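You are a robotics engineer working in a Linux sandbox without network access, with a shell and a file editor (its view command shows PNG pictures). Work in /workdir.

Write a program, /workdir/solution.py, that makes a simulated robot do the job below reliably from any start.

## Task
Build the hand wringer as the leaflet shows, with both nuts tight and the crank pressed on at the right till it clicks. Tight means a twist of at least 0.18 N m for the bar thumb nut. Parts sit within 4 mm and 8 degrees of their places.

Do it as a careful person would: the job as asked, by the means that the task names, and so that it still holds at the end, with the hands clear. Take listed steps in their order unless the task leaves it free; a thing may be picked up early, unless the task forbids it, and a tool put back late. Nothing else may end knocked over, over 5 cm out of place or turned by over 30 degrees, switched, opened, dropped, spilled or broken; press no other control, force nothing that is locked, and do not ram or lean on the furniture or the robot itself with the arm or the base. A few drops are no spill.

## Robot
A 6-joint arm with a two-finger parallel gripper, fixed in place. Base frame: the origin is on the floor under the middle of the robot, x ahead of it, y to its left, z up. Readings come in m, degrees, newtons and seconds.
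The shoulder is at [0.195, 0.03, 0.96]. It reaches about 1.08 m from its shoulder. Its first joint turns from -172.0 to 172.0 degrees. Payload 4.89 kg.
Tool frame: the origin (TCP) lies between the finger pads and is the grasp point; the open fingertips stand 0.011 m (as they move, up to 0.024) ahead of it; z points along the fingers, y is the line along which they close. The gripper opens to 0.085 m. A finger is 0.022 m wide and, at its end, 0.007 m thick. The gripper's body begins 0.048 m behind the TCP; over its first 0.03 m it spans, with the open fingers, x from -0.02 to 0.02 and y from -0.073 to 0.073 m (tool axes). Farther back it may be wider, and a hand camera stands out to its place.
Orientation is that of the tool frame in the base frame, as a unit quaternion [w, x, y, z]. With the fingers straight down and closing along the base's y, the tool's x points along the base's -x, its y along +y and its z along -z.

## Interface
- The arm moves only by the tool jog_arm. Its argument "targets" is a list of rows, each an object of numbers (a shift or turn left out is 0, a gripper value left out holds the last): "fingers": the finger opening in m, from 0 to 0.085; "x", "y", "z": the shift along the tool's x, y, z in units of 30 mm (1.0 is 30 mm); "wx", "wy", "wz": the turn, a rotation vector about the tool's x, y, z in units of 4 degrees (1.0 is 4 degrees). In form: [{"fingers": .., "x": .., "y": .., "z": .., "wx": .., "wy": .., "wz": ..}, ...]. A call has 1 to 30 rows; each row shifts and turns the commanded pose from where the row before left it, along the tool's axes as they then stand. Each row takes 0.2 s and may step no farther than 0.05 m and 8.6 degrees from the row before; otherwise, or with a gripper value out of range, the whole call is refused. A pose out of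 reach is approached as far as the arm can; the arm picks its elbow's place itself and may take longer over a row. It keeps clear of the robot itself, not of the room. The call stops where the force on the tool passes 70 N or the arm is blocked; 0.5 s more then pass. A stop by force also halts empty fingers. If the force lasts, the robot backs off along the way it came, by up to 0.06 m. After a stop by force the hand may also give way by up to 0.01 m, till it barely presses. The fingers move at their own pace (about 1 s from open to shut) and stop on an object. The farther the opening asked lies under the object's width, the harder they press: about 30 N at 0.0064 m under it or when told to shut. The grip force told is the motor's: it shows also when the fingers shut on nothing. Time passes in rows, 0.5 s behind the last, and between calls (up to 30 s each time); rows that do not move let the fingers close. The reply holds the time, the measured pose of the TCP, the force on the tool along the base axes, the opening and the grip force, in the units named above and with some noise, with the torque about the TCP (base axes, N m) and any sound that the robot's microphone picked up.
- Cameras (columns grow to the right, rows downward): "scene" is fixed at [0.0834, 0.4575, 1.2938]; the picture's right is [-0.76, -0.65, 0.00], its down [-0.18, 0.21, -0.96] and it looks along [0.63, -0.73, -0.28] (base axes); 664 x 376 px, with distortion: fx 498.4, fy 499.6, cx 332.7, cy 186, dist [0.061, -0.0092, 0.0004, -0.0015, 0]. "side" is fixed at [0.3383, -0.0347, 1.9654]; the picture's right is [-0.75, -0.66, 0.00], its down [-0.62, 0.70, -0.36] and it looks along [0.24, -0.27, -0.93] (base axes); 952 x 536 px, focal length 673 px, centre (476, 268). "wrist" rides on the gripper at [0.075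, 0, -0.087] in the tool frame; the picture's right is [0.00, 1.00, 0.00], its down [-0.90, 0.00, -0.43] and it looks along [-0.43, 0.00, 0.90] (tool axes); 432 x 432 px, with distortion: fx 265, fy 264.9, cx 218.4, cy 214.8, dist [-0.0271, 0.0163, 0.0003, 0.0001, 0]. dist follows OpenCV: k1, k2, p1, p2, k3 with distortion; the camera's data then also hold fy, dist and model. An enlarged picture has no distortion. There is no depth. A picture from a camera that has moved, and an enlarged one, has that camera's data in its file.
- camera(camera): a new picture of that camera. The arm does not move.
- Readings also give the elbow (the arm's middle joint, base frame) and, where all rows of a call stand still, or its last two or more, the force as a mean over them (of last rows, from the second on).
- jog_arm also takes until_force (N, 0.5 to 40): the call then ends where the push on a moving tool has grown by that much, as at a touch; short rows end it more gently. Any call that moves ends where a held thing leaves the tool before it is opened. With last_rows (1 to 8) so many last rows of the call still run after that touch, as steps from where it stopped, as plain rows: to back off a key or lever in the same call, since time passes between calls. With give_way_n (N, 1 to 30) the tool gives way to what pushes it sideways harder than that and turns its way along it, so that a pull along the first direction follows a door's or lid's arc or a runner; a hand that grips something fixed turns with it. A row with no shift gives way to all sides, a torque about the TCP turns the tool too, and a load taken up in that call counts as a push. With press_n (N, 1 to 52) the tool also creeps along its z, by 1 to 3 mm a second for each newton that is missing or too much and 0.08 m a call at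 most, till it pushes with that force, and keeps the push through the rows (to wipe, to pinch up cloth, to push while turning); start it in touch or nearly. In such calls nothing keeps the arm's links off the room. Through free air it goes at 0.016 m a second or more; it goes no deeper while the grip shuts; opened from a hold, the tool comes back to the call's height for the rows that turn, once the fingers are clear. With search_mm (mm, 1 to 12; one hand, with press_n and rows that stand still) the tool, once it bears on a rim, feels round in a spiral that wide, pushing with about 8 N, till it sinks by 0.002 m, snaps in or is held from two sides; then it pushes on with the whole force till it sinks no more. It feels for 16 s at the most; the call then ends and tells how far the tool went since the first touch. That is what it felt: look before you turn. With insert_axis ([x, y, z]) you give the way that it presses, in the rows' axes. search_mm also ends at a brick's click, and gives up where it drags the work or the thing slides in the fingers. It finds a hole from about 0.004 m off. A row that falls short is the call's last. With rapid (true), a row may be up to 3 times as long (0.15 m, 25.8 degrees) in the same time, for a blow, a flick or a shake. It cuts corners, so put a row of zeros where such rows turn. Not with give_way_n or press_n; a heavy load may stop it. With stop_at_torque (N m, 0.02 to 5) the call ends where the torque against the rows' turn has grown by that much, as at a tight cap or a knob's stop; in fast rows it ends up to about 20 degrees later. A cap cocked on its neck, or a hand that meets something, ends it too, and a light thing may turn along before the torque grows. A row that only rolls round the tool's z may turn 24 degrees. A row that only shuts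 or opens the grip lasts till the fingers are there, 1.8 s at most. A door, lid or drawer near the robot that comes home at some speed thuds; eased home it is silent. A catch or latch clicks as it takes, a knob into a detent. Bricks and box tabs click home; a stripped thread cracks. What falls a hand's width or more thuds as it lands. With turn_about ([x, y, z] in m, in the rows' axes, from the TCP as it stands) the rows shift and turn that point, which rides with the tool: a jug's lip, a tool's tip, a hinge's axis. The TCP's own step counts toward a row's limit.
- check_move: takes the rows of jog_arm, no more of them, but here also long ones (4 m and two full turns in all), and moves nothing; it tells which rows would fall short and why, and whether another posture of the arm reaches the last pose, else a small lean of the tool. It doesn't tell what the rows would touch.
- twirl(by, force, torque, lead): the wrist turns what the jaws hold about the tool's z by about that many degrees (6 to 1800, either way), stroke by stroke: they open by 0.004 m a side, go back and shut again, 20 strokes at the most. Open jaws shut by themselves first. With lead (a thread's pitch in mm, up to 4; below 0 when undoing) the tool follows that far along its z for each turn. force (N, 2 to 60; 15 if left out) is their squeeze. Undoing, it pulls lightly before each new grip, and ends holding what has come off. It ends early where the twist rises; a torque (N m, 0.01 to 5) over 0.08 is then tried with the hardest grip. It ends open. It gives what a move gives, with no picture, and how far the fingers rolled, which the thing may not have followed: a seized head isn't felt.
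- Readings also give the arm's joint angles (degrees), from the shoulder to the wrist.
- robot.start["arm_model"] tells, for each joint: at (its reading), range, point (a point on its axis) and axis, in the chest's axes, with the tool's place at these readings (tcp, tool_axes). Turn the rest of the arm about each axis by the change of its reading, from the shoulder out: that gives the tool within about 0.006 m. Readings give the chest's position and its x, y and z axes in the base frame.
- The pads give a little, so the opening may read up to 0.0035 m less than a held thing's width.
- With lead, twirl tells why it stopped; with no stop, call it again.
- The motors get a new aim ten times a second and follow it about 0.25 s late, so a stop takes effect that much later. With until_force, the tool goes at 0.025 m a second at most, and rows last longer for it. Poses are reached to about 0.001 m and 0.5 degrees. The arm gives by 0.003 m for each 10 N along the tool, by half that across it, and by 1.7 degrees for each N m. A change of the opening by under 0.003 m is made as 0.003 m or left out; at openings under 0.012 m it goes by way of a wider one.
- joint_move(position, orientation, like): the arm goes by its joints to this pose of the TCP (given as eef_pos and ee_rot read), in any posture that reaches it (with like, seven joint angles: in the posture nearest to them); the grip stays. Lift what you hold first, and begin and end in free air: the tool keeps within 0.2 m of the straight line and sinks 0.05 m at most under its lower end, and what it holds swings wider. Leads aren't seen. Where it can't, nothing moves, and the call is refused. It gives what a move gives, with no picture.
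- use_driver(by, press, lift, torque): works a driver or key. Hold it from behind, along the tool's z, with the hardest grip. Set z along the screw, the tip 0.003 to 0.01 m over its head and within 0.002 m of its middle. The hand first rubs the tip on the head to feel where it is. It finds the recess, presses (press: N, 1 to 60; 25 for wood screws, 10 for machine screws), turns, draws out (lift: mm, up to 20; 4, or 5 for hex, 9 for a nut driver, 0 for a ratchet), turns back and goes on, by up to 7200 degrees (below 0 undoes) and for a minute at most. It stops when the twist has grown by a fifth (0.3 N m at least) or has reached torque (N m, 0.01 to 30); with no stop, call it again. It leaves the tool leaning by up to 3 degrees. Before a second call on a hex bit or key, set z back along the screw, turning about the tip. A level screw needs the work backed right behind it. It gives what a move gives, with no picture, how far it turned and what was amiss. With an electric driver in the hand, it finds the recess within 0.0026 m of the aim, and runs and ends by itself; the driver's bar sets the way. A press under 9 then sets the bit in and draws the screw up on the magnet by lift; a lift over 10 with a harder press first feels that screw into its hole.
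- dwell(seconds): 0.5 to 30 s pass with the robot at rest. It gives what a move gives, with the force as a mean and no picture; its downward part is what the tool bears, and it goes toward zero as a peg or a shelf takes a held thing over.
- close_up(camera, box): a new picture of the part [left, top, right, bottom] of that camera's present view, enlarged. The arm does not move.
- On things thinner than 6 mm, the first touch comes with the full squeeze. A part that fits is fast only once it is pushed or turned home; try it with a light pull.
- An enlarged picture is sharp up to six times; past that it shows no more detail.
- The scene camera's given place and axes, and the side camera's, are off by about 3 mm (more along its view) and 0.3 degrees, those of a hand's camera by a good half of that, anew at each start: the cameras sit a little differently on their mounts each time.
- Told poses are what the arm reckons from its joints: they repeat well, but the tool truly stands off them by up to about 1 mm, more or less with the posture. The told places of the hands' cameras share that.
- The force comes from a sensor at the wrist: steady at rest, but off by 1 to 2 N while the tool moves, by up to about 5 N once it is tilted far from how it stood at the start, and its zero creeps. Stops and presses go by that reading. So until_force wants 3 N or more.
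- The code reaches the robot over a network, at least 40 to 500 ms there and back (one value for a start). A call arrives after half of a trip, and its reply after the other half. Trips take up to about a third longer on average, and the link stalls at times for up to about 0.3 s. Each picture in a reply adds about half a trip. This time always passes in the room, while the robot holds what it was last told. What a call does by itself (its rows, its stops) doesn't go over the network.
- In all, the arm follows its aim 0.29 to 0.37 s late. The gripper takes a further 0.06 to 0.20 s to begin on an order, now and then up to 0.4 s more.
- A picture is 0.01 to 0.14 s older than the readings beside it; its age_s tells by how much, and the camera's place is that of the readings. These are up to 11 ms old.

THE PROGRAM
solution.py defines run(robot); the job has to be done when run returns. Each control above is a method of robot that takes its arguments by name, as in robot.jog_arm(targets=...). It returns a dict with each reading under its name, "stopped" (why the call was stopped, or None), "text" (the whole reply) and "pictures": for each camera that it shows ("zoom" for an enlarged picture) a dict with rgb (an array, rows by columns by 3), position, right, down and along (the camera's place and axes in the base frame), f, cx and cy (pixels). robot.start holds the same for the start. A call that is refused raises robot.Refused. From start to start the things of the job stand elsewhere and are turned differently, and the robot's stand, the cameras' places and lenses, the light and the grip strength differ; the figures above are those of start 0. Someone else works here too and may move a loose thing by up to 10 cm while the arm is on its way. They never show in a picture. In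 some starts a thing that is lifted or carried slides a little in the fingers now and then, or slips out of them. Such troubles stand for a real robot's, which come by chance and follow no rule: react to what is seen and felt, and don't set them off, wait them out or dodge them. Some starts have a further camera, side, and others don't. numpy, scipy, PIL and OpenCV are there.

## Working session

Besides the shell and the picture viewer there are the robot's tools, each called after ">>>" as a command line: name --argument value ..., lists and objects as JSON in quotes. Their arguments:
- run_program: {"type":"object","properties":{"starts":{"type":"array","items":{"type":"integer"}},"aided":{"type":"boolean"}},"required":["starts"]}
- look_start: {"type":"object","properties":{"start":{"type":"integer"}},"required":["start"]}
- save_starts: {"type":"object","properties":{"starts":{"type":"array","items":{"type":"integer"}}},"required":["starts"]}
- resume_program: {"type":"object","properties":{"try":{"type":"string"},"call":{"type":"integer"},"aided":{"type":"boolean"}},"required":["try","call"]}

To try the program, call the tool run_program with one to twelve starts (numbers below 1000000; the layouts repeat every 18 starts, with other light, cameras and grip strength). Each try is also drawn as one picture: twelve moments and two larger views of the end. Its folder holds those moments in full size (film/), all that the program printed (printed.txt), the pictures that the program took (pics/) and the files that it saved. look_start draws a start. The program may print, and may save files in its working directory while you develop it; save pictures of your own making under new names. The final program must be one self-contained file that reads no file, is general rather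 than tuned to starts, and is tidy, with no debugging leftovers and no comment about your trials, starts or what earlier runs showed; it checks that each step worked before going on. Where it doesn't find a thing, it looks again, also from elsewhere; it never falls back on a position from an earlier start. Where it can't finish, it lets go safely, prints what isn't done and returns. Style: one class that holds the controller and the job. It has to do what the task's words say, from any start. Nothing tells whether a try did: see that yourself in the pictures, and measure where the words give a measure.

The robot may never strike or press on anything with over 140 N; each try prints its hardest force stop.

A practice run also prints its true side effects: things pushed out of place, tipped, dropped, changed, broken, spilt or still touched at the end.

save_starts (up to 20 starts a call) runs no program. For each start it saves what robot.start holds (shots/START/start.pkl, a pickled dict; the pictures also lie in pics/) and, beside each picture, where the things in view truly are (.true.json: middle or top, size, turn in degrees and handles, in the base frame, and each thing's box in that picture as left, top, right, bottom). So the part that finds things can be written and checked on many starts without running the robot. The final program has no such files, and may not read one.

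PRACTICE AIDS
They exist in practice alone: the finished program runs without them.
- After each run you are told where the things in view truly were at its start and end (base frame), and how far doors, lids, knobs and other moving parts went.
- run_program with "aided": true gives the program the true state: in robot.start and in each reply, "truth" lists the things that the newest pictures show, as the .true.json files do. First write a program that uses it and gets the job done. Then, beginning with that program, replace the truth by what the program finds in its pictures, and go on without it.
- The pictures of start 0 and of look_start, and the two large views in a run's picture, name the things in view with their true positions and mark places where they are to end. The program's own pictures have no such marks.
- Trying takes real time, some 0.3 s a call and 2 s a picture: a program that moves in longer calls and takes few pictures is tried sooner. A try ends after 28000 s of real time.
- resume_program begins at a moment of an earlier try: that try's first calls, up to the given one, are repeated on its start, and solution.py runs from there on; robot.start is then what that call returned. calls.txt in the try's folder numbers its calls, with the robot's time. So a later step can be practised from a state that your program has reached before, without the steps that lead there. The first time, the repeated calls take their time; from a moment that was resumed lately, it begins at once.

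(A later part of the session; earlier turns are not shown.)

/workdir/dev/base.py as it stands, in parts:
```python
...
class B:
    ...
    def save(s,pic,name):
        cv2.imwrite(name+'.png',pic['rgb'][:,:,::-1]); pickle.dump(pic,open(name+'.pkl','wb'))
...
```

View /workdir/my/a.png

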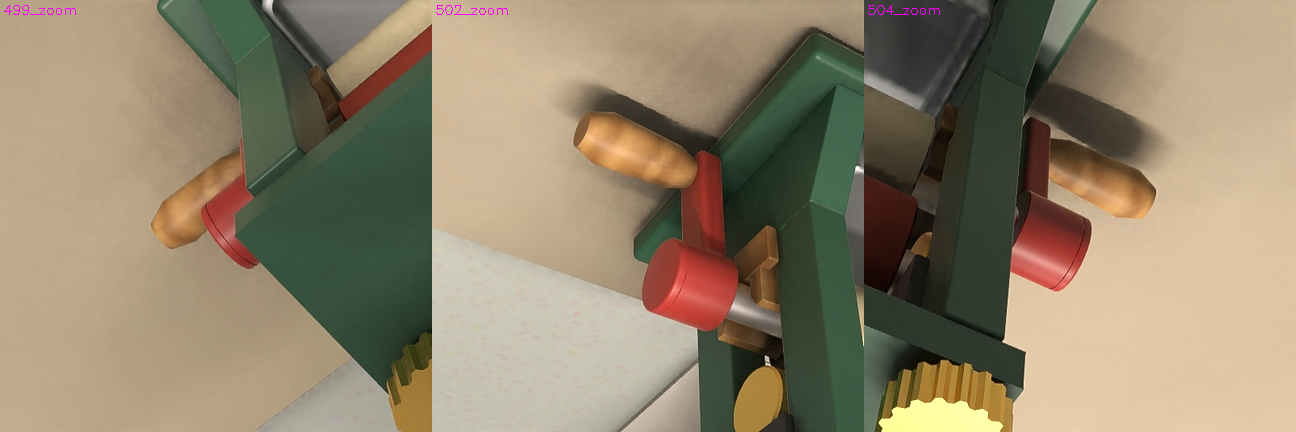

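>>> run_program --starts '[412,413,414,415,416,417,418,419,420,421,422,423]'

```text
start 412: the program ran to its end; ended at 1270 s after 593 calls; force stops 0; side effects: none; picture: runs/052_start412/film.png
truly, at the start (base frame, m): drip pan middle [0.352, -0.429, 0.901], turned -96.0 degrees; bearing block middle [0.376, -0.176, 0.905], turned 43.0 degrees; pressure block middle [0.53, -0.19, 0.909], turned -95.0 degrees; bearing block middle [0.45, -0.229, 0.905], turned -151.0 degrees; pressure block middle [0.58, -0.206, 0.909], turned -39.0 degrees; drive roller middle [0.49, -0.03, 0.915], turned -90.0 degrees; pressure roller middle [0.49, -0.11, 0.915], turned -90.0 degrees; top bar middle [0.599, -0.724, 0.905], turned 89.0 degrees; bar thumb nut middle [0.488, -0.645, 0.899], turned 149.0 degrees; bar thumb nut middle [0.666, -0.652, 0.887], turned 12.0 degrees; wringer crank middle [0.478, -0.556, 0.903], turned 120.0 degrees; wringer frame middle [0.55, -0.35, 0.98], turned -90.0 degrees; hand wringer work board middle [0.49, -0.38, 0.896], turned -90.0 degrees; hand wringer leaflet middle [0.75, -0.17, 1.013], turned -90.0 degrees; order card middle [0.845, -0.36, 1.421], turned 180.0 degrees
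truly, at the end (base frame, m): drip pan middle [0.549, -0.35, 0.916], turned -90.0 degrees; bearing block middle [0.551, -0.26, 0.955], turned 90.0 degrees; pressure block middle [0.55, -0.26, 1.029], turned -90.0 degrees; bearing block middle [0.55, -0.44, 0.955], turned -90.0 degrees; pressure block middle [0.55, -0.44, 1.029], turned 90.0 degrees; drive roller middle [0.551, -0.362, 0.962], turned 180.0 degrees; pressure roller middle [0.549, -0.35, 0.999], turned 180.0 degrees; top bar middle [0.55, -0.351, 1.06], turned 90.0 degrees; bar thumb nut middle [0.527, -0.26, 1.065], turned 165.0 degrees; bar thumb nut middle [0.573, -0.44, 1.065], turned 87.0 degrees; wringer crank middle [0.55, -0.485, 0.939], turned 0.0 degrees; wringer frame middle [0.55, -0.35, 0.98], turned -90.0 degrees; hand wringer work board middle [0.49, -0.38, 0.896], turned -90.0 degrees
truly, parts that move: token counter switch turns from 0 (shut) to 40 (open) degrees: -0 at the start, -0 to -0 on the way, -0 at the end; ticket printer switch turns from 0 (shut) to 40 (open) degrees: 40 at the start, 40 to 40 on the way, 40 at the end; print key slides from 0 (shut) to 3 (open) mm: -0 at the start, -0 to -0 on the way, -0 at the end; token counter weighing pan slides from -2 (shut) to 24 (open) mm: 0 at the start, 0 to 0 on the way, 0 at the end; counter zero key slides from 0 (shut) to 3 (open) mm: -0 at the start, -0 to -0 on the way, -0 at the end
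The crank has slipped out of the fingers.

start 413: the program ran to its end; ended at 1210 s after 499 calls; force stops 0; side effects: none; picture: runs/052_start413/film.png
truly, at the start (base frame, m): drip pan middle [0.377, -0.27, 0.901], turned 87.0 degrees; bearing block middle [0.341, -0.149, 0.905], turned 52.0 degrees; pressure block middle [0.498, -0.149, 0.909], turned 116.0 degrees; bearing block middle [0.45, -0.14, 0.905], turned 6.0 degrees; pressure block middle [0.642, -0.418, 0.909], turned 79.0 degrees; drive roller middle [0.49, 0.02, 0.915], turned -90.0 degrees; pressure roller middle [0.49, -0.06, 0.915], turned -90.0 degrees; top bar middle [0.444, -0.715, 0.905], turned 139.0 degrees; bar thumb nut middle [0.52, -0.59, 0.899], turned -90.0 degrees; bar thumb nut middle [0.665, -0.592, 0.887], turned 80.0 degrees; wringer crank middle [0.473, -0.532, 0.903], turned -80.0 degrees; hand wringer work board middle [0.49, -0.33, 0.896], turned -90.0 degrees; wringer frame middle [0.55, -0.3, 0.98], turned -90.0 degrees
truly, at the end (base frame, m): drip pan middle [0.55, -0.3, 0.916], turned 90.0 degrees; bearing block middle [0.55, -0.391, 0.955], turned 90.0 degrees; pressure block middle [0.55, -0.211, 1.029], turned 90.0 degrees; bearing block middle [0.551, -0.211, 0.955], turned 90.0 degrees; pressure block middle [0.549, -0.391, 1.029], turned -90.0 degrees; drive roller middle [0.551, -0.312, 0.962], turned 180.0 degrees; pressure roller middle [0.55, -0.3, 0.999], turned 180.0 degrees; top bar middle [0.55, -0.301, 1.06], turned 90.0 degrees; bar thumb nut middle [0.527, -0.21, 1.065], turned -89.0 degrees; bar thumb nut middle [0.573, -0.39, 1.065], turned 27.0 degrees; wringer crank middle [0.551, -0.435, 0.939], turned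 -11.0 degrees; wringer frame middle [0.55, -0.3, 0.98], turned -90.0 degrees; hand wringer work board middle [0.49, -0.33, 0.896], turned -90.0 degrees
truly, parts that move: counter zero key slides from 0 (shut) to 3 (open) mm: -0 at the start, -0 to -0 on the way, -0 at the end; token counter switch turns from 0 (shut) to 40 (open) degrees: -0 at the start, -0 to -0 on the way, -0 at the end; moisture meter switch turns from 0 (shut) to 40 (open) degrees: -0 at the start, -0 to -0 on the way, -0 at the end; ticket printer switch turns from 0 (shut) to 40 (open) degrees: 40 at the start, 40 to 40 on the way, 40 at the end; token counter weighing pan slides from -2 (shut) to 24 (open) mm: 0 at the start, 0 to 0 on the way, 0 at the end

start 414: the program ran to its end; ended at 1196 s after 466 calls; force stops 0; side effects: none; picture: runs/052_start414/film.png
truly, at the start (base frame, m): drip pan middle [0.544, -0.352, 0.901], turned 0.0 degrees; bearing block middle [0.502, -0.136, 0.905], turned -166.0 degrees; pressure block middle [0.676, -0.154, 0.909], turned 15.0 degrees; bearing block middle [0.603, -0.229, 0.905], turned 38.0 degrees; pressure block middle [0.761, -0.155, 0.909], turned 31.0 degrees; drive roller middle [0.64, 0.02, 0.915], turned -90.0 degrees; pressure roller middle [0.64, -0.06, 0.915], turned -90.0 degrees; top bar middle [0.692, -0.687, 0.905], turned -25.0 degrees; bar thumb nut middle [0.555, -0.602, 0.899], turned -109.0 degrees; bar thumb nut middle [0.729, -0.567, 0.899], turned 109.0 degrees; wringer crank middle [0.496, -0.512, 0.902], turned -12.0 degrees; hand wringer work board middle [0.64, -0.33, 0.896], turned -90.0 degrees; wringer frame middle [0.7, -0.3, 0.98], turned -90.0 degrees
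truly, at the end (base frame, m): drip pan middle [0.7, -0.299, 0.916], turned -90.0 degrees; bearing block middle [0.7, -0.389, 0.955], turned -90.0 degrees; pressure block middle [0.7, -0.21, 1.028], turned 90.0 degrees; bearing block middle [0.7, -0.21, 0.955], turned -90.0 degrees; pressure block middle [0.7, -0.39, 1.028], turned 90.0 degrees; drive roller middle [0.7, -0.312, 0.962], turned 180.0 degrees; pressure roller middle [0.7, -0.299, 0.999], turned 180.0 degrees; top bar middle [0.701, -0.3, 1.06], turned -90.0 degrees; bar thumb nut middle [0.677, -0.21, 1.065], turned -86.0 degrees; bar thumb nut middle [0.723, -0.39, 1.065], turned 95.0 degrees; wringer crank middle [0.7, -0.435, 0.939], turned 1.0 degrees; wringer frame middle [0.7, -0.3, 0.98], turned -90.0 degrees; hand wringer work board middle [0.64, -0.33, 0.896], turned -90.0 degrees
truly, parts that move: counter zero key slides from 0 (shut) to 3 (open) mm: -0 at the start, -0 to -0 on the way, -0 at the end; token counter switch turns from 0 (shut) to 40 (open) degrees: -0 at the start, -0 to -0 on the way, -0 at the end; ticket printer switch turns from 0 (shut) to 40 (open) degrees: 40 at the start, 40 to 40 on the way, 40 at the end; token counter weighing pan slides from -2 (shut) to 24 (open) mm: 0 at the start, 0 to 0 on the way, 0 at the end

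start 415: the program ran to its end; ended at 1634 s after 646 calls; force stops 0; side effects: none; picture: runs/052_start415/film.png
truly, at the start (base frame, m): drip pan middle [0.485, -0.282, 0.901], turned 71.0 degrees; bearing block middle [0.423, -0.145, 0.901], turned 85.0 degrees; pressure block middle [0.63, -0.14, 0.909], turned -95.0 degrees; bearing block middle [0.559, -0.124, 0.905], turned 16.0 degrees; pressure block middle [0.702, -0.46, 0.909], turned -84.0 degrees; drive roller middle [0.59, 0.02, 0.915], turned -90.0 degrees; pressure roller middle [0.59, -0.06, 0.915], turned -90.0 degrees; top bar middle [0.782, -0.623, 0.893], turned -93.0 degrees; bar thumb nut middle [0.579, -0.601, 0.899], turned 28.0 degrees; bar thumb nut middle [0.661, -0.665, 0.899], turned 42.0 degrees; wringer crank middle [0.484, -0.52, 0.903], turned -12.0 degrees
truly, at the end (base frame, m): drip pan middle [0.651, -0.3, 0.916], turned 90.0 degrees; bearing block middle [0.65, -0.21, 0.955], turned -90.0 degrees; pressure block middle [0.65, -0.39, 1.029], turned 90.0 degrees; bearing block middle [0.65, -0.39, 0.955], turned 90.0 degrees; pressure block middle [0.65, -0.21, 1.028], turned -90.0 degrees; drive roller middle [0.65, -0.312, 0.962], turned 180.0 degrees; pressure roller middle [0.65, -0.3, 0.999], turned 180.0 degrees; top bar middle [0.649, -0.301, 1.06], turned -90.0 degrees; bar thumb nut middle [0.627, -0.21, 1.065], turned 44.0 degrees; bar thumb nut middle [0.673, -0.39, 1.065], turned 85.0 degrees; wringer crank middle [0.65, -0.435, 0.939], turned -63.0 degrees; wringer frame middle [0.65, -0.3, 0.98], turned -90.0 degrees; hand wringer work board middle [0.59, -0.33, 0.896], turned -90.0 degrees
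truly, parts that move: counter zero key slides from 0 (shut) to 3 (open) mm: -0 at the start, -0 to -0 on the way, -0 at the end; token counter switch turns from 0 (shut) to 40 (open) degrees: -0 at the start, -0 to -0 on the way, -0 at the end; moisture meter switch turns from 0 (shut) to 40 (open) degrees: -0 at the start, -0 to -0 on the way, -0 at the end; token counter weighing pan slides from -2 (shut) to 24 (open) mm: 0 at the start, 0 to 0 on the way, 0 at the end; ticket printer switch turns from 0 (shut) to 40 (open) degrees: 40 at the start, 40 to 40 on the way, 40 at the end; print key slides from 0 (shut) to 3 (open) mm: -0 at the start, -0 to -0 on the way, -0 at the end
The pressure block has slipped out of the fingers.
The top bar has slipped out of the fingers.

start 416: the program ran to its end; ended at 1138 s after 474 calls; force stops 0; side effects: none; picture: runs/052_start416/film.png
truly, at the start (base frame, m): drip pan middle [0.358, -0.307, 0.901], turned 86.0 degrees; bearing block middle [0.35, -0.146, 0.905], turned 156.0 degrees; pressure block middle [0.443, -0.178, 0.909], turned 64.0 degrees; bearing block middle [0.46, -0.225, 0.905], turned -87.0 degrees; pressure block middle [0.6, -0.09, 0.909], turned -5.0 degrees; drive roller middle [0.49, 0.07, 0.915], turned -90.0 degrees; pressure roller middle [0.49, -0.01, 0.915], turned -90.0 degrees; top bar middle [0.524, -0.687, 0.904], turned -175.0 degrees; bar thumb nut middle [0.472, -0.552, 0.899], turned -170.0 degrees; bar thumb nut middle [0.631, -0.561, 0.899], turned 107.0 degrees; wringer crank middle [0.454, -0.484, 0.903], turned 15.0 degrees; hand wringer leaflet middle [0.75, -0.07, 1.013], turned -90.0 degrees; wringer frame middle [0.55, -0.25, 0.98],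 turned -90.0 degrees
truly, at the end (base frame, m): drip pan middle [0.549, -0.249, 0.916], turned 90.0 degrees; bearing block middle [0.55, -0.341, 0.955], turned 90.0 degrees; pressure block middle [0.549, -0.341, 1.029], turned 90.0 degrees; bearing block middle [0.55, -0.161, 0.955], turned -90.0 degrees; pressure block middle [0.55, -0.161, 1.028], turned 90.0 degrees; drive roller middle [0.55, -0.262, 0.962], turned 180.0 degrees; pressure roller middle [0.55, -0.25, 0.999], turned 180.0 degrees; top bar middle [0.55, -0.251, 1.06], turned 90.0 degrees; bar thumb nut middle [0.527, -0.16, 1.065], turned -147.0 degrees; bar thumb nut middle [0.573, -0.34, 1.065], turned 122.0 degrees; wringer crank middle [0.55, -0.385, 0.939], turned -163.0 degrees; wringer frame middle [0.55, -0.25, 0.98], turned -90.0 degrees; hand wringer work board middle [0.49, -0.28, 0.896], turned -90.0 degrees
truly, parts that move: counter zero key slides from 0 (shut) to 3 (open) mm: -0 at the start, -0 to -0 on the way, -0 at the end; token counter switch turns from 0 (shut) to 40 (open) degrees: -0 at the start, -0 to -0 on the way, -0 at the end; ticket printer switch turns from 0 (shut) to 40 (open) degrees: 40 at the start, 40 to 40 on the way, 40 at the end; print key slides from 0 (shut) to 3 (open) mm: -0 at the start, -0 to -0 on the way, -0 at the end; token counter weighing pan slides from -2 (shut) to 24 (open) mm: 0 at the start, 0 to 0 on the way, 0 at the end

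start 417: the program ran to its end; ended at 1286 s after 594 calls; force stops 0; side effects: none; picture: runs/052_start417/film.png
truly, at the start (base frame, m): drip pan middle [0.452, -0.313, 0.901], turned 102.0 degrees; bearing block middle [0.41, -0.177, 0.905], turned -73.0 degrees; pressure block middle [0.58, -0.09, 0.909], turned -95.0 degrees; bearing block middle [0.488, -0.11, 0.905], turned -80.0 degrees; pressure block middle [0.65, -0.09, 0.909], turned -5.0 degrees; drive roller middle [0.54, 0.07, 0.915], turned -90.0 degrees; pressure roller middle [0.54, -0.01, 0.915], turned -90.0 degrees; top bar middle [0.493, -0.686, 0.904], turned -26.0 degrees; bar thumb nut middle [0.472, -0.542, 0.899], turned -88.0 degrees; bar thumb nut middle [0.63, -0.567, 0.899], turned 88.0 degrees; wringer crank middle [0.438, -0.459, 0.903], turned 53.0 degrees; hand wringer leaflet middle [0.8, -0.07, 1.013], turned -90.0 degrees; wringer frame middle [0.6, -0.25, 0.98], turned -90.0 degrees
truly, at the end (base frame, m): drip pan middle [0.6, -0.25, 0.916], turned 90.0 degrees; bearing block middle [0.601, -0.16, 0.955], turned -90.0 degrees; pressure block middle [0.6, -0.16, 1.029], turned -90.0 degrees; bearing block middle [0.6, -0.34, 0.955], turned -90.0 degrees; pressure block middle [0.6, -0.34, 1.029], turned 90.0 degrees; drive roller middle [0.601, -0.262, 0.962], turned 180.0 degrees; pressure roller middle [0.6, -0.25, 0.999], turned 180.0 degrees; top bar middle [0.6, -0.249, 1.06], turned -90.0 degrees; bar thumb nut middle [0.577, -0.16, 1.065], turned -66.0 degrees; bar thumb nut middle [0.623, -0.34, 1.065], turned 61.0 degrees; wringer crank middle [0.601, -0.385, 0.939], turned -174.0 degrees; wringer frame middle [0.6, -0.25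, 0.98], turned -90.0 degrees; hand wringer work board middle [0.54, -0.28, 0.896], turned -90.0 degrees
truly, parts that move: counter zero key slides from 0 (shut) to 3 (open) mm: -0 at the start, -0 to -0 on the way, -0 at the end; token counter switch turns from 0 (shut) to 40 (open) degrees: -0 at the start, -0 to -0 on the way, -0 at the end; ticket printer switch turns from 0 (shut) to 40 (open) degrees: 40 at the start, 40 to 40 on the way, 40 at the end; token counter weighing pan slides from -2 (shut) to 24 (open) mm: 0 at the start, 0 to 0 on the way, 0 at the end
The pressure block has slipped out of the fingers.
The top bar has slipped out of the fingers.
The crank has slipped out of the fingers.
The crank has slipped out of the fingers.

start 418: the program ran to its end; ended at 1510 s after 576 calls; force stops 0; side effects: none; picture: runs/052_start418/film.png
truly, at the start (base frame, m): drip pan middle [0.393, -0.45, 0.901], turned -135.0 degrees; bearing block middle [0.384, -0.319, 0.905], turned -142.0 degrees; pressure block middle [0.53, -0.24, 0.909], turned -95.0 degrees; bearing block middle [0.45, -0.24, 0.905], turned 6.0 degrees; pressure block middle [0.6, -0.24, 0.909], turned -5.0 degrees; drive roller middle [0.49, -0.08, 0.915], turned -90.0 degrees; pressure roller middle [0.49, -0.16, 0.915], turned -90.0 degrees; top bar middle [0.49, -0.775, 0.905], turned 0.0 degrees; bar thumb nut middle [0.51, -0.716, 0.899], turned -105.0 degrees; bar thumb nut middle [0.677, -0.663, 0.887], turned -14.0 degrees; wringer crank middle [0.361, -0.624, 0.903], turned 47.0 degrees
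truly, at the end (base frame, m): drip pan middle [0.55, -0.4, 0.916], turned -90.0 degrees; bearing block middle [0.551, -0.309, 0.955], turned -90.0 degrees; pressure block middle [0.55, -0.489, 1.028], turned -90.0 degrees; bearing block middle [0.55, -0.489, 0.955], turned 90.0 degrees; pressure block middle [0.55, -0.309, 1.028], turned 90.0 degrees; drive roller middle [0.551, -0.412, 0.962], turned 180.0 degrees; pressure roller middle [0.55, -0.399, 0.999], turned 180.0 degrees; top bar middle [0.551, -0.4, 1.06], turned -90.0 degrees; bar thumb nut middle [0.527, -0.31, 1.065], turned -131.0 degrees; bar thumb nut middle [0.573, -0.49, 1.065], turned -16.0 degrees; wringer crank middle [0.55, -0.535, 0.939], turned 180.0 degrees; wringer frame middle [0.55, -0.4, 0.98], turned -90.0 degrees; hand wringer work board middle [0.49, -0.43, 0.896], turned -90.0 degrees
truly, parts that move: counter zero key slides from 0 (shut) to 3 (open) mm: -0 at the start, -0 to -0 on the way, -0 at the end; token counter switch turns from 0 (shut) to 40 (open) degrees: -0 at the start, -0 to -0 on the way, -0 at the end; moisture meter switch turns from 0 (shut) to 40 (open) degrees: -0 at the start, -0 to -0 on the way, -0 at the end; token counter weighing pan slides from -2 (shut) to 24 (open) mm: 0 at the start, 0 to 0 on the way, 0 at the end

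start 419: the program ran to its end; ended at 1032 s after 462 calls; force stops 0; side effects: none; picture: runs/052_start419/film.png
truly, at the start (base frame, m): drip pan middle [0.539, -0.444, 0.901], turned 4.0 degrees; bearing block middle [0.35, -0.098, 0.905], turned 122.0 degrees; pressure block middle [0.53, -0.09, 0.909], turned -95.0 degrees; bearing block middle [0.441, -0.132, 0.905], turned 36.0 degrees; pressure block middle [0.6, -0.09, 0.909], turned -5.0 degrees; drive roller middle [0.49, 0.07, 0.915], turned -90.0 degrees; pressure roller middle [0.49, -0.01, 0.915], turned -90.0 degrees; top bar middle [0.444, -0.679, 0.905], turned -167.0 degrees; bar thumb nut middle [0.474, -0.542, 0.899], turned -89.0 degrees; bar thumb nut middle [0.631, -0.596, 0.899], turned 29.0 degrees; wringer crank middle [0.382, -0.494, 0.903], turned 17.0 degrees; wringer frame middle [0.55, -0.25, 0.98], turned -90.0 degrees; hand wringer work board middle [0.49, -0.28, 0.896], turned -90.0 degrees; hand wringer leaflet middle [0.75, -0.07, 1.013], turned -90.0 degrees; order card middle [0.845, -0.26, 1.421], turned -180.0 degrees
truly, at the end (base frame, m): drip pan middle [0.551, -0.249, 0.916], turned -90.0 degrees; bearing block middle [0.55, -0.34, 0.955], turned -90.0 degrees; pressure block middle [0.55, -0.16, 1.028], turned -90.0 degrees; bearing block middle [0.55, -0.16, 0.955], turned 90.0 degrees; pressure block middle [0.55, -0.34, 1.029], turned 90.0 degrees; drive roller middle [0.551, -0.262, 0.962], turned 180.0 degrees; pressure roller middle [0.549, -0.249, 0.999], turned -180.0 degrees; top bar middle [0.55, -0.25, 1.06], turned 90.0 degrees; bar thumb nut middle [0.527, -0.16, 1.065], turned -68.0 degrees; bar thumb nut middle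 [0.573, -0.34, 1.065], turned 43.0 degrees; wringer crank middle [0.55, -0.385, 0.939], turned 180.0 degrees; wringer frame middle [0.55, -0.25, 0.98], turned -90.0 degrees; hand wringer work board middle [0.49, -0.28, 0.896], turned -90.0 degrees
truly, parts that move: token counter switch turns from 0 (shut) to 40 (open) degrees: -0 at the start, -0 to -0 on the way, -0 at the end; counter zero key slides from 0 (shut) to 3 (open) mm: -0 at the start, -0 to -0 on the way, -0 at the end; clothes peg jaw turns from 0 (shut) to 16 (open) degrees: -0 at the start, -0 to -0 on the way, -0 at the end; token counter weighing pan slides from -2 (shut) to 24 (open) mm: 0 at the start, 0 to 0 on the way, 0 at the end; print key slides from 0 (shut) to 3 (open) mm: -0 at the start, -0 to -0 on the way, -0 at the end

start 420: the program ran to its end; ended at 1262 s after 459 calls; force stops 0; side effects: none; picture: runs/052_start420/film.png
truly, at the start (base frame, m): drip pan middle [0.427, -0.205, 0.901], turned -87.0 degrees; bearing block middle [0.35, -0.035, 0.905], turned 155.0 degrees; pressure block middle [0.53, -0.04, 0.909], turned -95.0 degrees; bearing block middle [0.45, -0.04, 0.905], turned 6.0 degrees; pressure block middle [0.6, -0.04, 0.909], turned -5.0 degrees; drive roller middle [0.49, 0.12, 0.915], turned -90.0 degrees; pressure roller middle [0.49, 0.04, 0.915], turned -90.0 degrees; top bar middle [0.463, -0.626, 0.905], turned 165.0 degrees; bar thumb nut middle [0.473, -0.475, 0.899], turned -144.0 degrees; bar thumb nut middle [0.631, -0.55, 0.899], turned 45.0 degrees; wringer crank middle [0.382, -0.393, 0.903], turned 56.0 degrees; wringer frame middle [0.55, -0.2, 0.98], turned -90.0 degrees; hand wringer work board middle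 [0.49, -0.23, 0.896], turned -90.0 degrees; hand wringer leaflet middle [0.75, -0.02, 1.013], turned -90.0 degrees; order card middle [0.848, -0.23, 1.421], turned 178.0 degrees
truly, at the end (base frame, m): drip pan middle [0.551, -0.199, 0.916], turned -90.0 degrees; bearing block middle [0.55, -0.29, 0.955], turned 90.0 degrees; pressure block middle [0.55, -0.11, 1.029], turned -90.0 degrees; bearing block middle [0.551, -0.11, 0.955], turned 90.0 degrees; pressure block middle [0.55, -0.29, 1.029], turned 90.0 degrees; drive roller middle [0.551, -0.212, 0.962], turned 180.0 degrees; pressure roller middle [0.55, -0.2, 0.999], turned 180.0 degrees; top bar middle [0.55, -0.2, 1.06], turned 90.0 degrees; bar thumb nut middle [0.527, -0.11, 1.065], turned -127.0 degrees; bar thumb nut middle [0.573, -0.29, 1.065], turned 27.0 degrees; wringer crank middle [0.551, -0.335, 0.939], turned 6.0 degrees; wringer frame middle [0.55, -0.2, 0.98], turned -90.0 degrees; hand wringer work board middle [0.49, -0.23, 0.896], turned -90.0 degrees
truly, parts that move: counter zero key slides from 0 (shut) to 3 (open) mm: -0 at the start, -0 to -0 on the way, -0 at the end; token counter switch turns from 0 (shut) to 40 (open) degrees: -0 at the start, -0 to -0 on the way, -0 at the end; ticket printer switch turns from 0 (shut) to 40 (open) degrees: 40 at the start, 40 to 40 on the way, 40 at the end; token counter weighing pan slides from -2 (shut) to 24 (open) mm: 0 at the start, 0 to 0 on the way, 0 at the end; print key slides from 0 (shut) to 3 (open) mm: -0 at the start, -0 to -0 on the way, -0 at the end

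start 421: the program ran to its end; ended at 1179 s after 449 calls; force stops 0; side effects: none; picture: runs/052_start421/film.png
truly, at the start (base frame, m): drip pan middle [0.427, -0.261, 0.901], turned -85.0 degrees; bearing block middle [0.42, -0.132, 0.905], turned -70.0 degrees; pressure block middle [0.566, -0.089, 0.909], turned 31.0 degrees; bearing block middle [0.491, -0.073, 0.905], turned -51.0 degrees; pressure block middle [0.632, -0.09, 0.909], turned 86.0 degrees; drive roller middle [0.54, 0.07, 0.915], turned -90.0 degrees; pressure roller middle [0.54, -0.01, 0.915], turned -90.0 degrees; top bar middle [0.533, -0.675, 0.905], turned -76.0 degrees; bar thumb nut middle [0.534, -0.512, 0.899], turned 33.0 degrees; bar thumb nut middle [0.673, -0.58, 0.899], turned -118.0 degrees; wringer crank middle [0.422, -0.439, 0.903], turned -45.0 degrees; wringer frame middle [0.6, -0.25, 0.98], turned -90.0 degrees; hand wringer work board middle [0.54, -0.28, 0.896], turned -90.0 degrees; hand wringer leaflet middle [0.8, -0.07, 1.013], turned -90.0 degrees; order card middle [0.91, -0.26, 1.421], turned -177.0 degrees
truly, at the end (base frame, m): drip pan middle [0.6, -0.25, 0.916], turned -90.0 degrees; bearing block middle [0.6, -0.16, 0.955], turned -90.0 degrees; pressure block middle [0.6, -0.34, 1.029], turned 90.0 degrees; bearing block middle [0.6, -0.34, 0.955], turned -90.0 degrees; pressure block middle [0.6, -0.16, 1.028], turned 90.0 degrees; drive roller middle [0.6, -0.262, 0.962], turned 180.0 degrees; pressure roller middle [0.6, -0.25, 0.999], turned 180.0 degrees; top bar middle [0.6, -0.251, 1.06], turned -90.0 degrees; bar thumb nut middle [0.577, -0.16, 1.065], turned 47.0 degrees; bar thumb nut middle [0.623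, -0.34, 1.065], turned -112.0 degrees; wringer crank middle [0.6, -0.385, 0.939], turned -13.0 degrees; wringer frame middle [0.6, -0.25, 0.98], turned -90.0 degrees; hand wringer work board middle [0.54, -0.28, 0.896], turned -90.0 degrees
truly, parts that move: counter zero key slides from 0 (shut) to 3 (open) mm: -0 at the start, -0 to -0 on the way, -0 at the end; token counter switch turns from 0 (shut) to 40 (open) degrees: -0 at the start, -0 to -0 on the way, -0 at the end; moisture meter switch turns from 0 (shut) to 40 (open) degrees: -0 at the start, -0 to -0 on the way, -0 at the end; ticket printer switch turns from 0 (shut) to 40 (open) degrees: 40 at the start, 40 to 40 on the way, 40 at the end; print key slides from 0 (shut) to 3 (open) mm: -0 at the start, -0 to -0 on the way, -0 at the end; token counter weighing pan slides from -2 (shut) to 24 (open) mm: 0 at the start, 0 to 0 on the way, 0 at the end

start 422: the program ran to its end; ended at 1128 s after 491 calls; force stops 0; side effects: none; picture: runs/052_start422/film.png
truly, at the start (base frame, m): drip pan middle [0.341, -0.288, 0.901], turned 121.0 degrees; bearing block middle [0.307, -0.125, 0.905], turned -160.0 degrees; pressure block middle [0.48, -0.09, 0.909], turned -95.0 degrees; bearing block middle [0.429, -0.093, 0.905], turned 140.0 degrees; pressure block middle [0.562, -0.076, 0.909], turned 145.0 degrees; drive roller middle [0.44, 0.07, 0.915], turned -90.0 degrees; pressure roller middle [0.44, -0.01, 0.915], turned -90.0 degrees; top bar middle [0.41, -0.691, 0.903], turned -155.0 degrees; bar thumb nut middle [0.442, -0.562, 0.899], turned 15.0 degrees; bar thumb nut middle [0.518, -0.581, 0.899], turned -62.0 degrees; wringer crank middle [0.304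, -0.474, 0.903], turned -69.0 degrees; wringer frame middle [0.5, -0.25, 0.98], turned -90.0 degrees; hand wringer work board middle [0.44, -0.28, 0.896], turned -90.0 degrees; hand wringer leaflet middle [0.7, -0.07, 1.013], turned -90.0 degrees
truly, at the end (base frame, m): drip pan middle [0.501, -0.25, 0.916], turned 90.0 degrees; bearing block middle [0.5, -0.34, 0.955], turned -90.0 degrees; pressure block middle [0.5, -0.34, 1.029], turned -90.0 degrees; bearing block middle [0.5, -0.16, 0.955], turned 90.0 degrees; pressure block middle [0.5, -0.16, 1.028], turned -90.0 degrees; drive roller middle [0.5, -0.262, 0.962], turned 180.0 degrees; pressure roller middle [0.5, -0.251, 0.999], turned 180.0 degrees; top bar middle [0.501, -0.251, 1.06], turned -90.0 degrees; bar thumb nut middle [0.477, -0.16, 1.065], turned 27.0 degrees; bar thumb nut middle [0.523, -0.34, 1.065], turned -55.0 degrees; wringer crank middle [0.5, -0.385, 0.939], turned -177.0 degrees; wringer frame middle [0.5, -0.25, 0.98], turned -90.0 degrees; hand wringer work board middle [0.44, -0.28, 0.896], turned -90.0 degrees
truly, parts that move: moisture meter switch turns from 0 (shut) to 40 (open) degrees: -0 at the start, -0 to -0 on the way, -0 at the end; counter zero key slides from 0 (shut) to 3 (open) mm: -0 at the start, -0 to -0 on the way, -0 at the end; token counter switch turns from 0 (shut) to 40 (open) degrees: -0 at the start, -0 to -0 on the way, -0 at the end; clothes peg jaw turns from 0 (shut) to 16 (open) degrees: -0 at the start, -0 to -0 on the way, -0 at the end; token counter weighing pan slides from -2 (shut) to 24 (open) mm: 0 at the start, 0 to 0 on the way, 0 at the end

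start 423: the program ran to its end; ended at 1186 s after 491 calls; force stops 0; side effects: none; picture: runs/052_start423/film.png
truly, at the start (base frame, m): drip pan middle [0.387, -0.369, 0.901], turned 128.0 degrees; bearing block middle [0.358, -0.182, 0.905], turned 37.0 degrees; pressure block middle [0.53, -0.14, 0.909], turned -95.0 degrees; bearing block middle [0.478, -0.123, 0.905], turned 130.0 degrees; pressure block middle [0.592, -0.148, 0.909], turned -37.0 degrees; drive roller middle [0.49, 0.02, 0.915], turned -90.0 degrees; pressure roller middle [0.49, -0.06, 0.915], turned -90.0 degrees; top bar middle [0.454, -0.668, 0.905], turned 180.0 degrees; bar thumb nut middle [0.532, -0.605, 0.899], turned 178.0 degrees; bar thumb nut middle [0.631, -0.605, 0.899], turned 151.0 degrees; wringer crank middle [0.513, -0.54, 0.903], turned 6.0 degrees; wringer frame middle [0.55, -0.3, 0.98], turned -90.0 degrees; hand wringer work board middle [0.49, -0.33, 0.896], turned -90.0 degrees
truly, at the end (base frame, m): drip pan middle [0.55, -0.3, 0.916], turned 90.0 degrees; bearing block middle [0.551, -0.21, 0.955], turned 90.0 degrees; pressure block middle [0.55, -0.21, 1.029], turned -90.0 degrees; bearing block middle [0.551, -0.39, 0.955], turned 90.0 degrees; pressure block middle [0.55, -0.39, 1.029], turned 90.0 degrees; drive roller middle [0.551, -0.312, 0.962], turned -180.0 degrees; pressure roller middle [0.55, -0.3, 0.999], turned 180.0 degrees; top bar middle [0.551, -0.301, 1.06], turned 90.0 degrees; bar thumb nut middle [0.527, -0.21, 1.065], turned 168.0 degrees; bar thumb nut middle [0.573, -0.39, 1.065], turned 123.0 degrees; wringer crank middle [0.551, -0.435, 0.939], turned -11.0 degrees; wringer frame middle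 [0.55, -0.3, 0.98], turned -90.0 degrees; hand wringer work board middle [0.49, -0.33, 0.896], turned -90.0 degrees
truly, parts that move: clothes peg jaw turns from 0 (shut) to 16 (open) degrees: -0 at the start, -0 to -0 on the way, -0 at the end; counter zero key slides from 0 (shut) to 3 (open) mm: -0 at the start, -0 to -0 on the way, -0 at the end; token counter switch turns from 0 (shut) to 40 (open) degrees: -0 at the start, -0 to -0 on the way, -0 at the end; token counter weighing pan slides from -2 (shut) to 24 (open) mm: 0 at the start, 0 to 0 on the way, 0 at the end; ticket printer switch turns from 0 (shut) to 40 (open) degrees: 40 at the start, 40 to 40 on the way, 40 at the end
```

```bash
cd /workdir
for d in runs/052_start*; do cmp -s $d/solution.py solution.py && s=same || s=DIFFERENT; echo "$d $s twirls=$(grep -c twirl $d/calls.txt) | $(tr '\n' ' ' < $d/printed.txt)"; done
awk 'length>120' solution.py | wc -l; grep -cE '#DEV|pickle|open\(|truth' solution.py; grep -c '^class ' solution.py; tail -3 solution.py
python - <<'EOF'
import glob
from PIL import Image, ImageDraw
ds=sorted(glob.glob('/workdir/runs/052_start*'))
W,H=480,272
out=Image.new('RGB',(3*W,4*H))
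for i,d in enumerate(ds):
    im=Image.open(sorted(glob.glob(d+'/film/*.png'))[-1]).convert('RGB').resize((W,H),Image.LANCZOS)
    ImageDraw.Draw(im).text((4,4),d[-3:],fill=(255,255,0))
    out.paste(im,(i%3*W,i//3*H))
out.save('/workdir/my/ends052.png')
EOF
```

```text
runs/052_start412 same twirls=8 | The crank has slipped out of the fingers. 
runs/052_start413 same twirls=8 | 
runs/052_start414 same twirls=8 | 
runs/052_start415 same twirls=10 | The pressure block has slipped out of the fingers. The top bar has slipped out of the fingers. 
runs/052_start416 same twirls=10 | 
runs/052_start417 same twirls=8 | The pressure block has slipped out of the fingers. The top bar has slipped out of the fingers. The crank has slipped out of the fingers. The crank has slipped out of the fingers. 
runs/052_start418 same twirls=10 | 
runs/052_start419 same twirls=8 | 
runs/052_start420 same twirls=8 | 
runs/052_start421 same twirls=8 | 
runs/052_start422 same twirls=8 | 
runs/052_start423 same twirls=10 | 
0
0
1

def run(robot):
    Wringer(robot).build()
```

View /workdir/my/ends052.png

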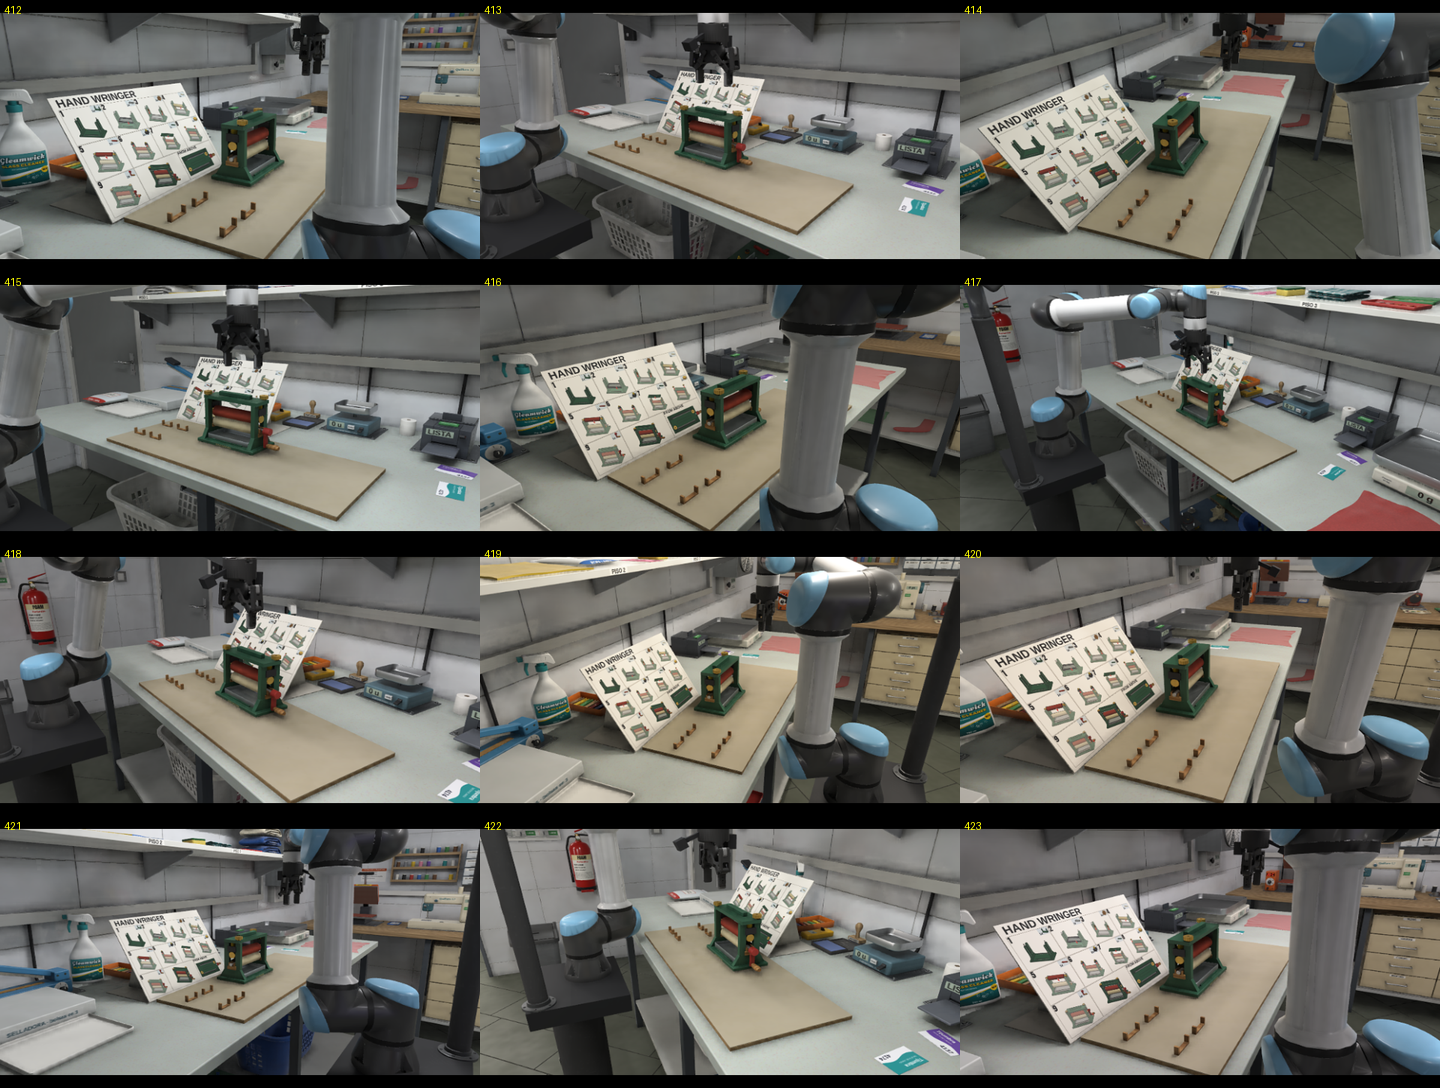

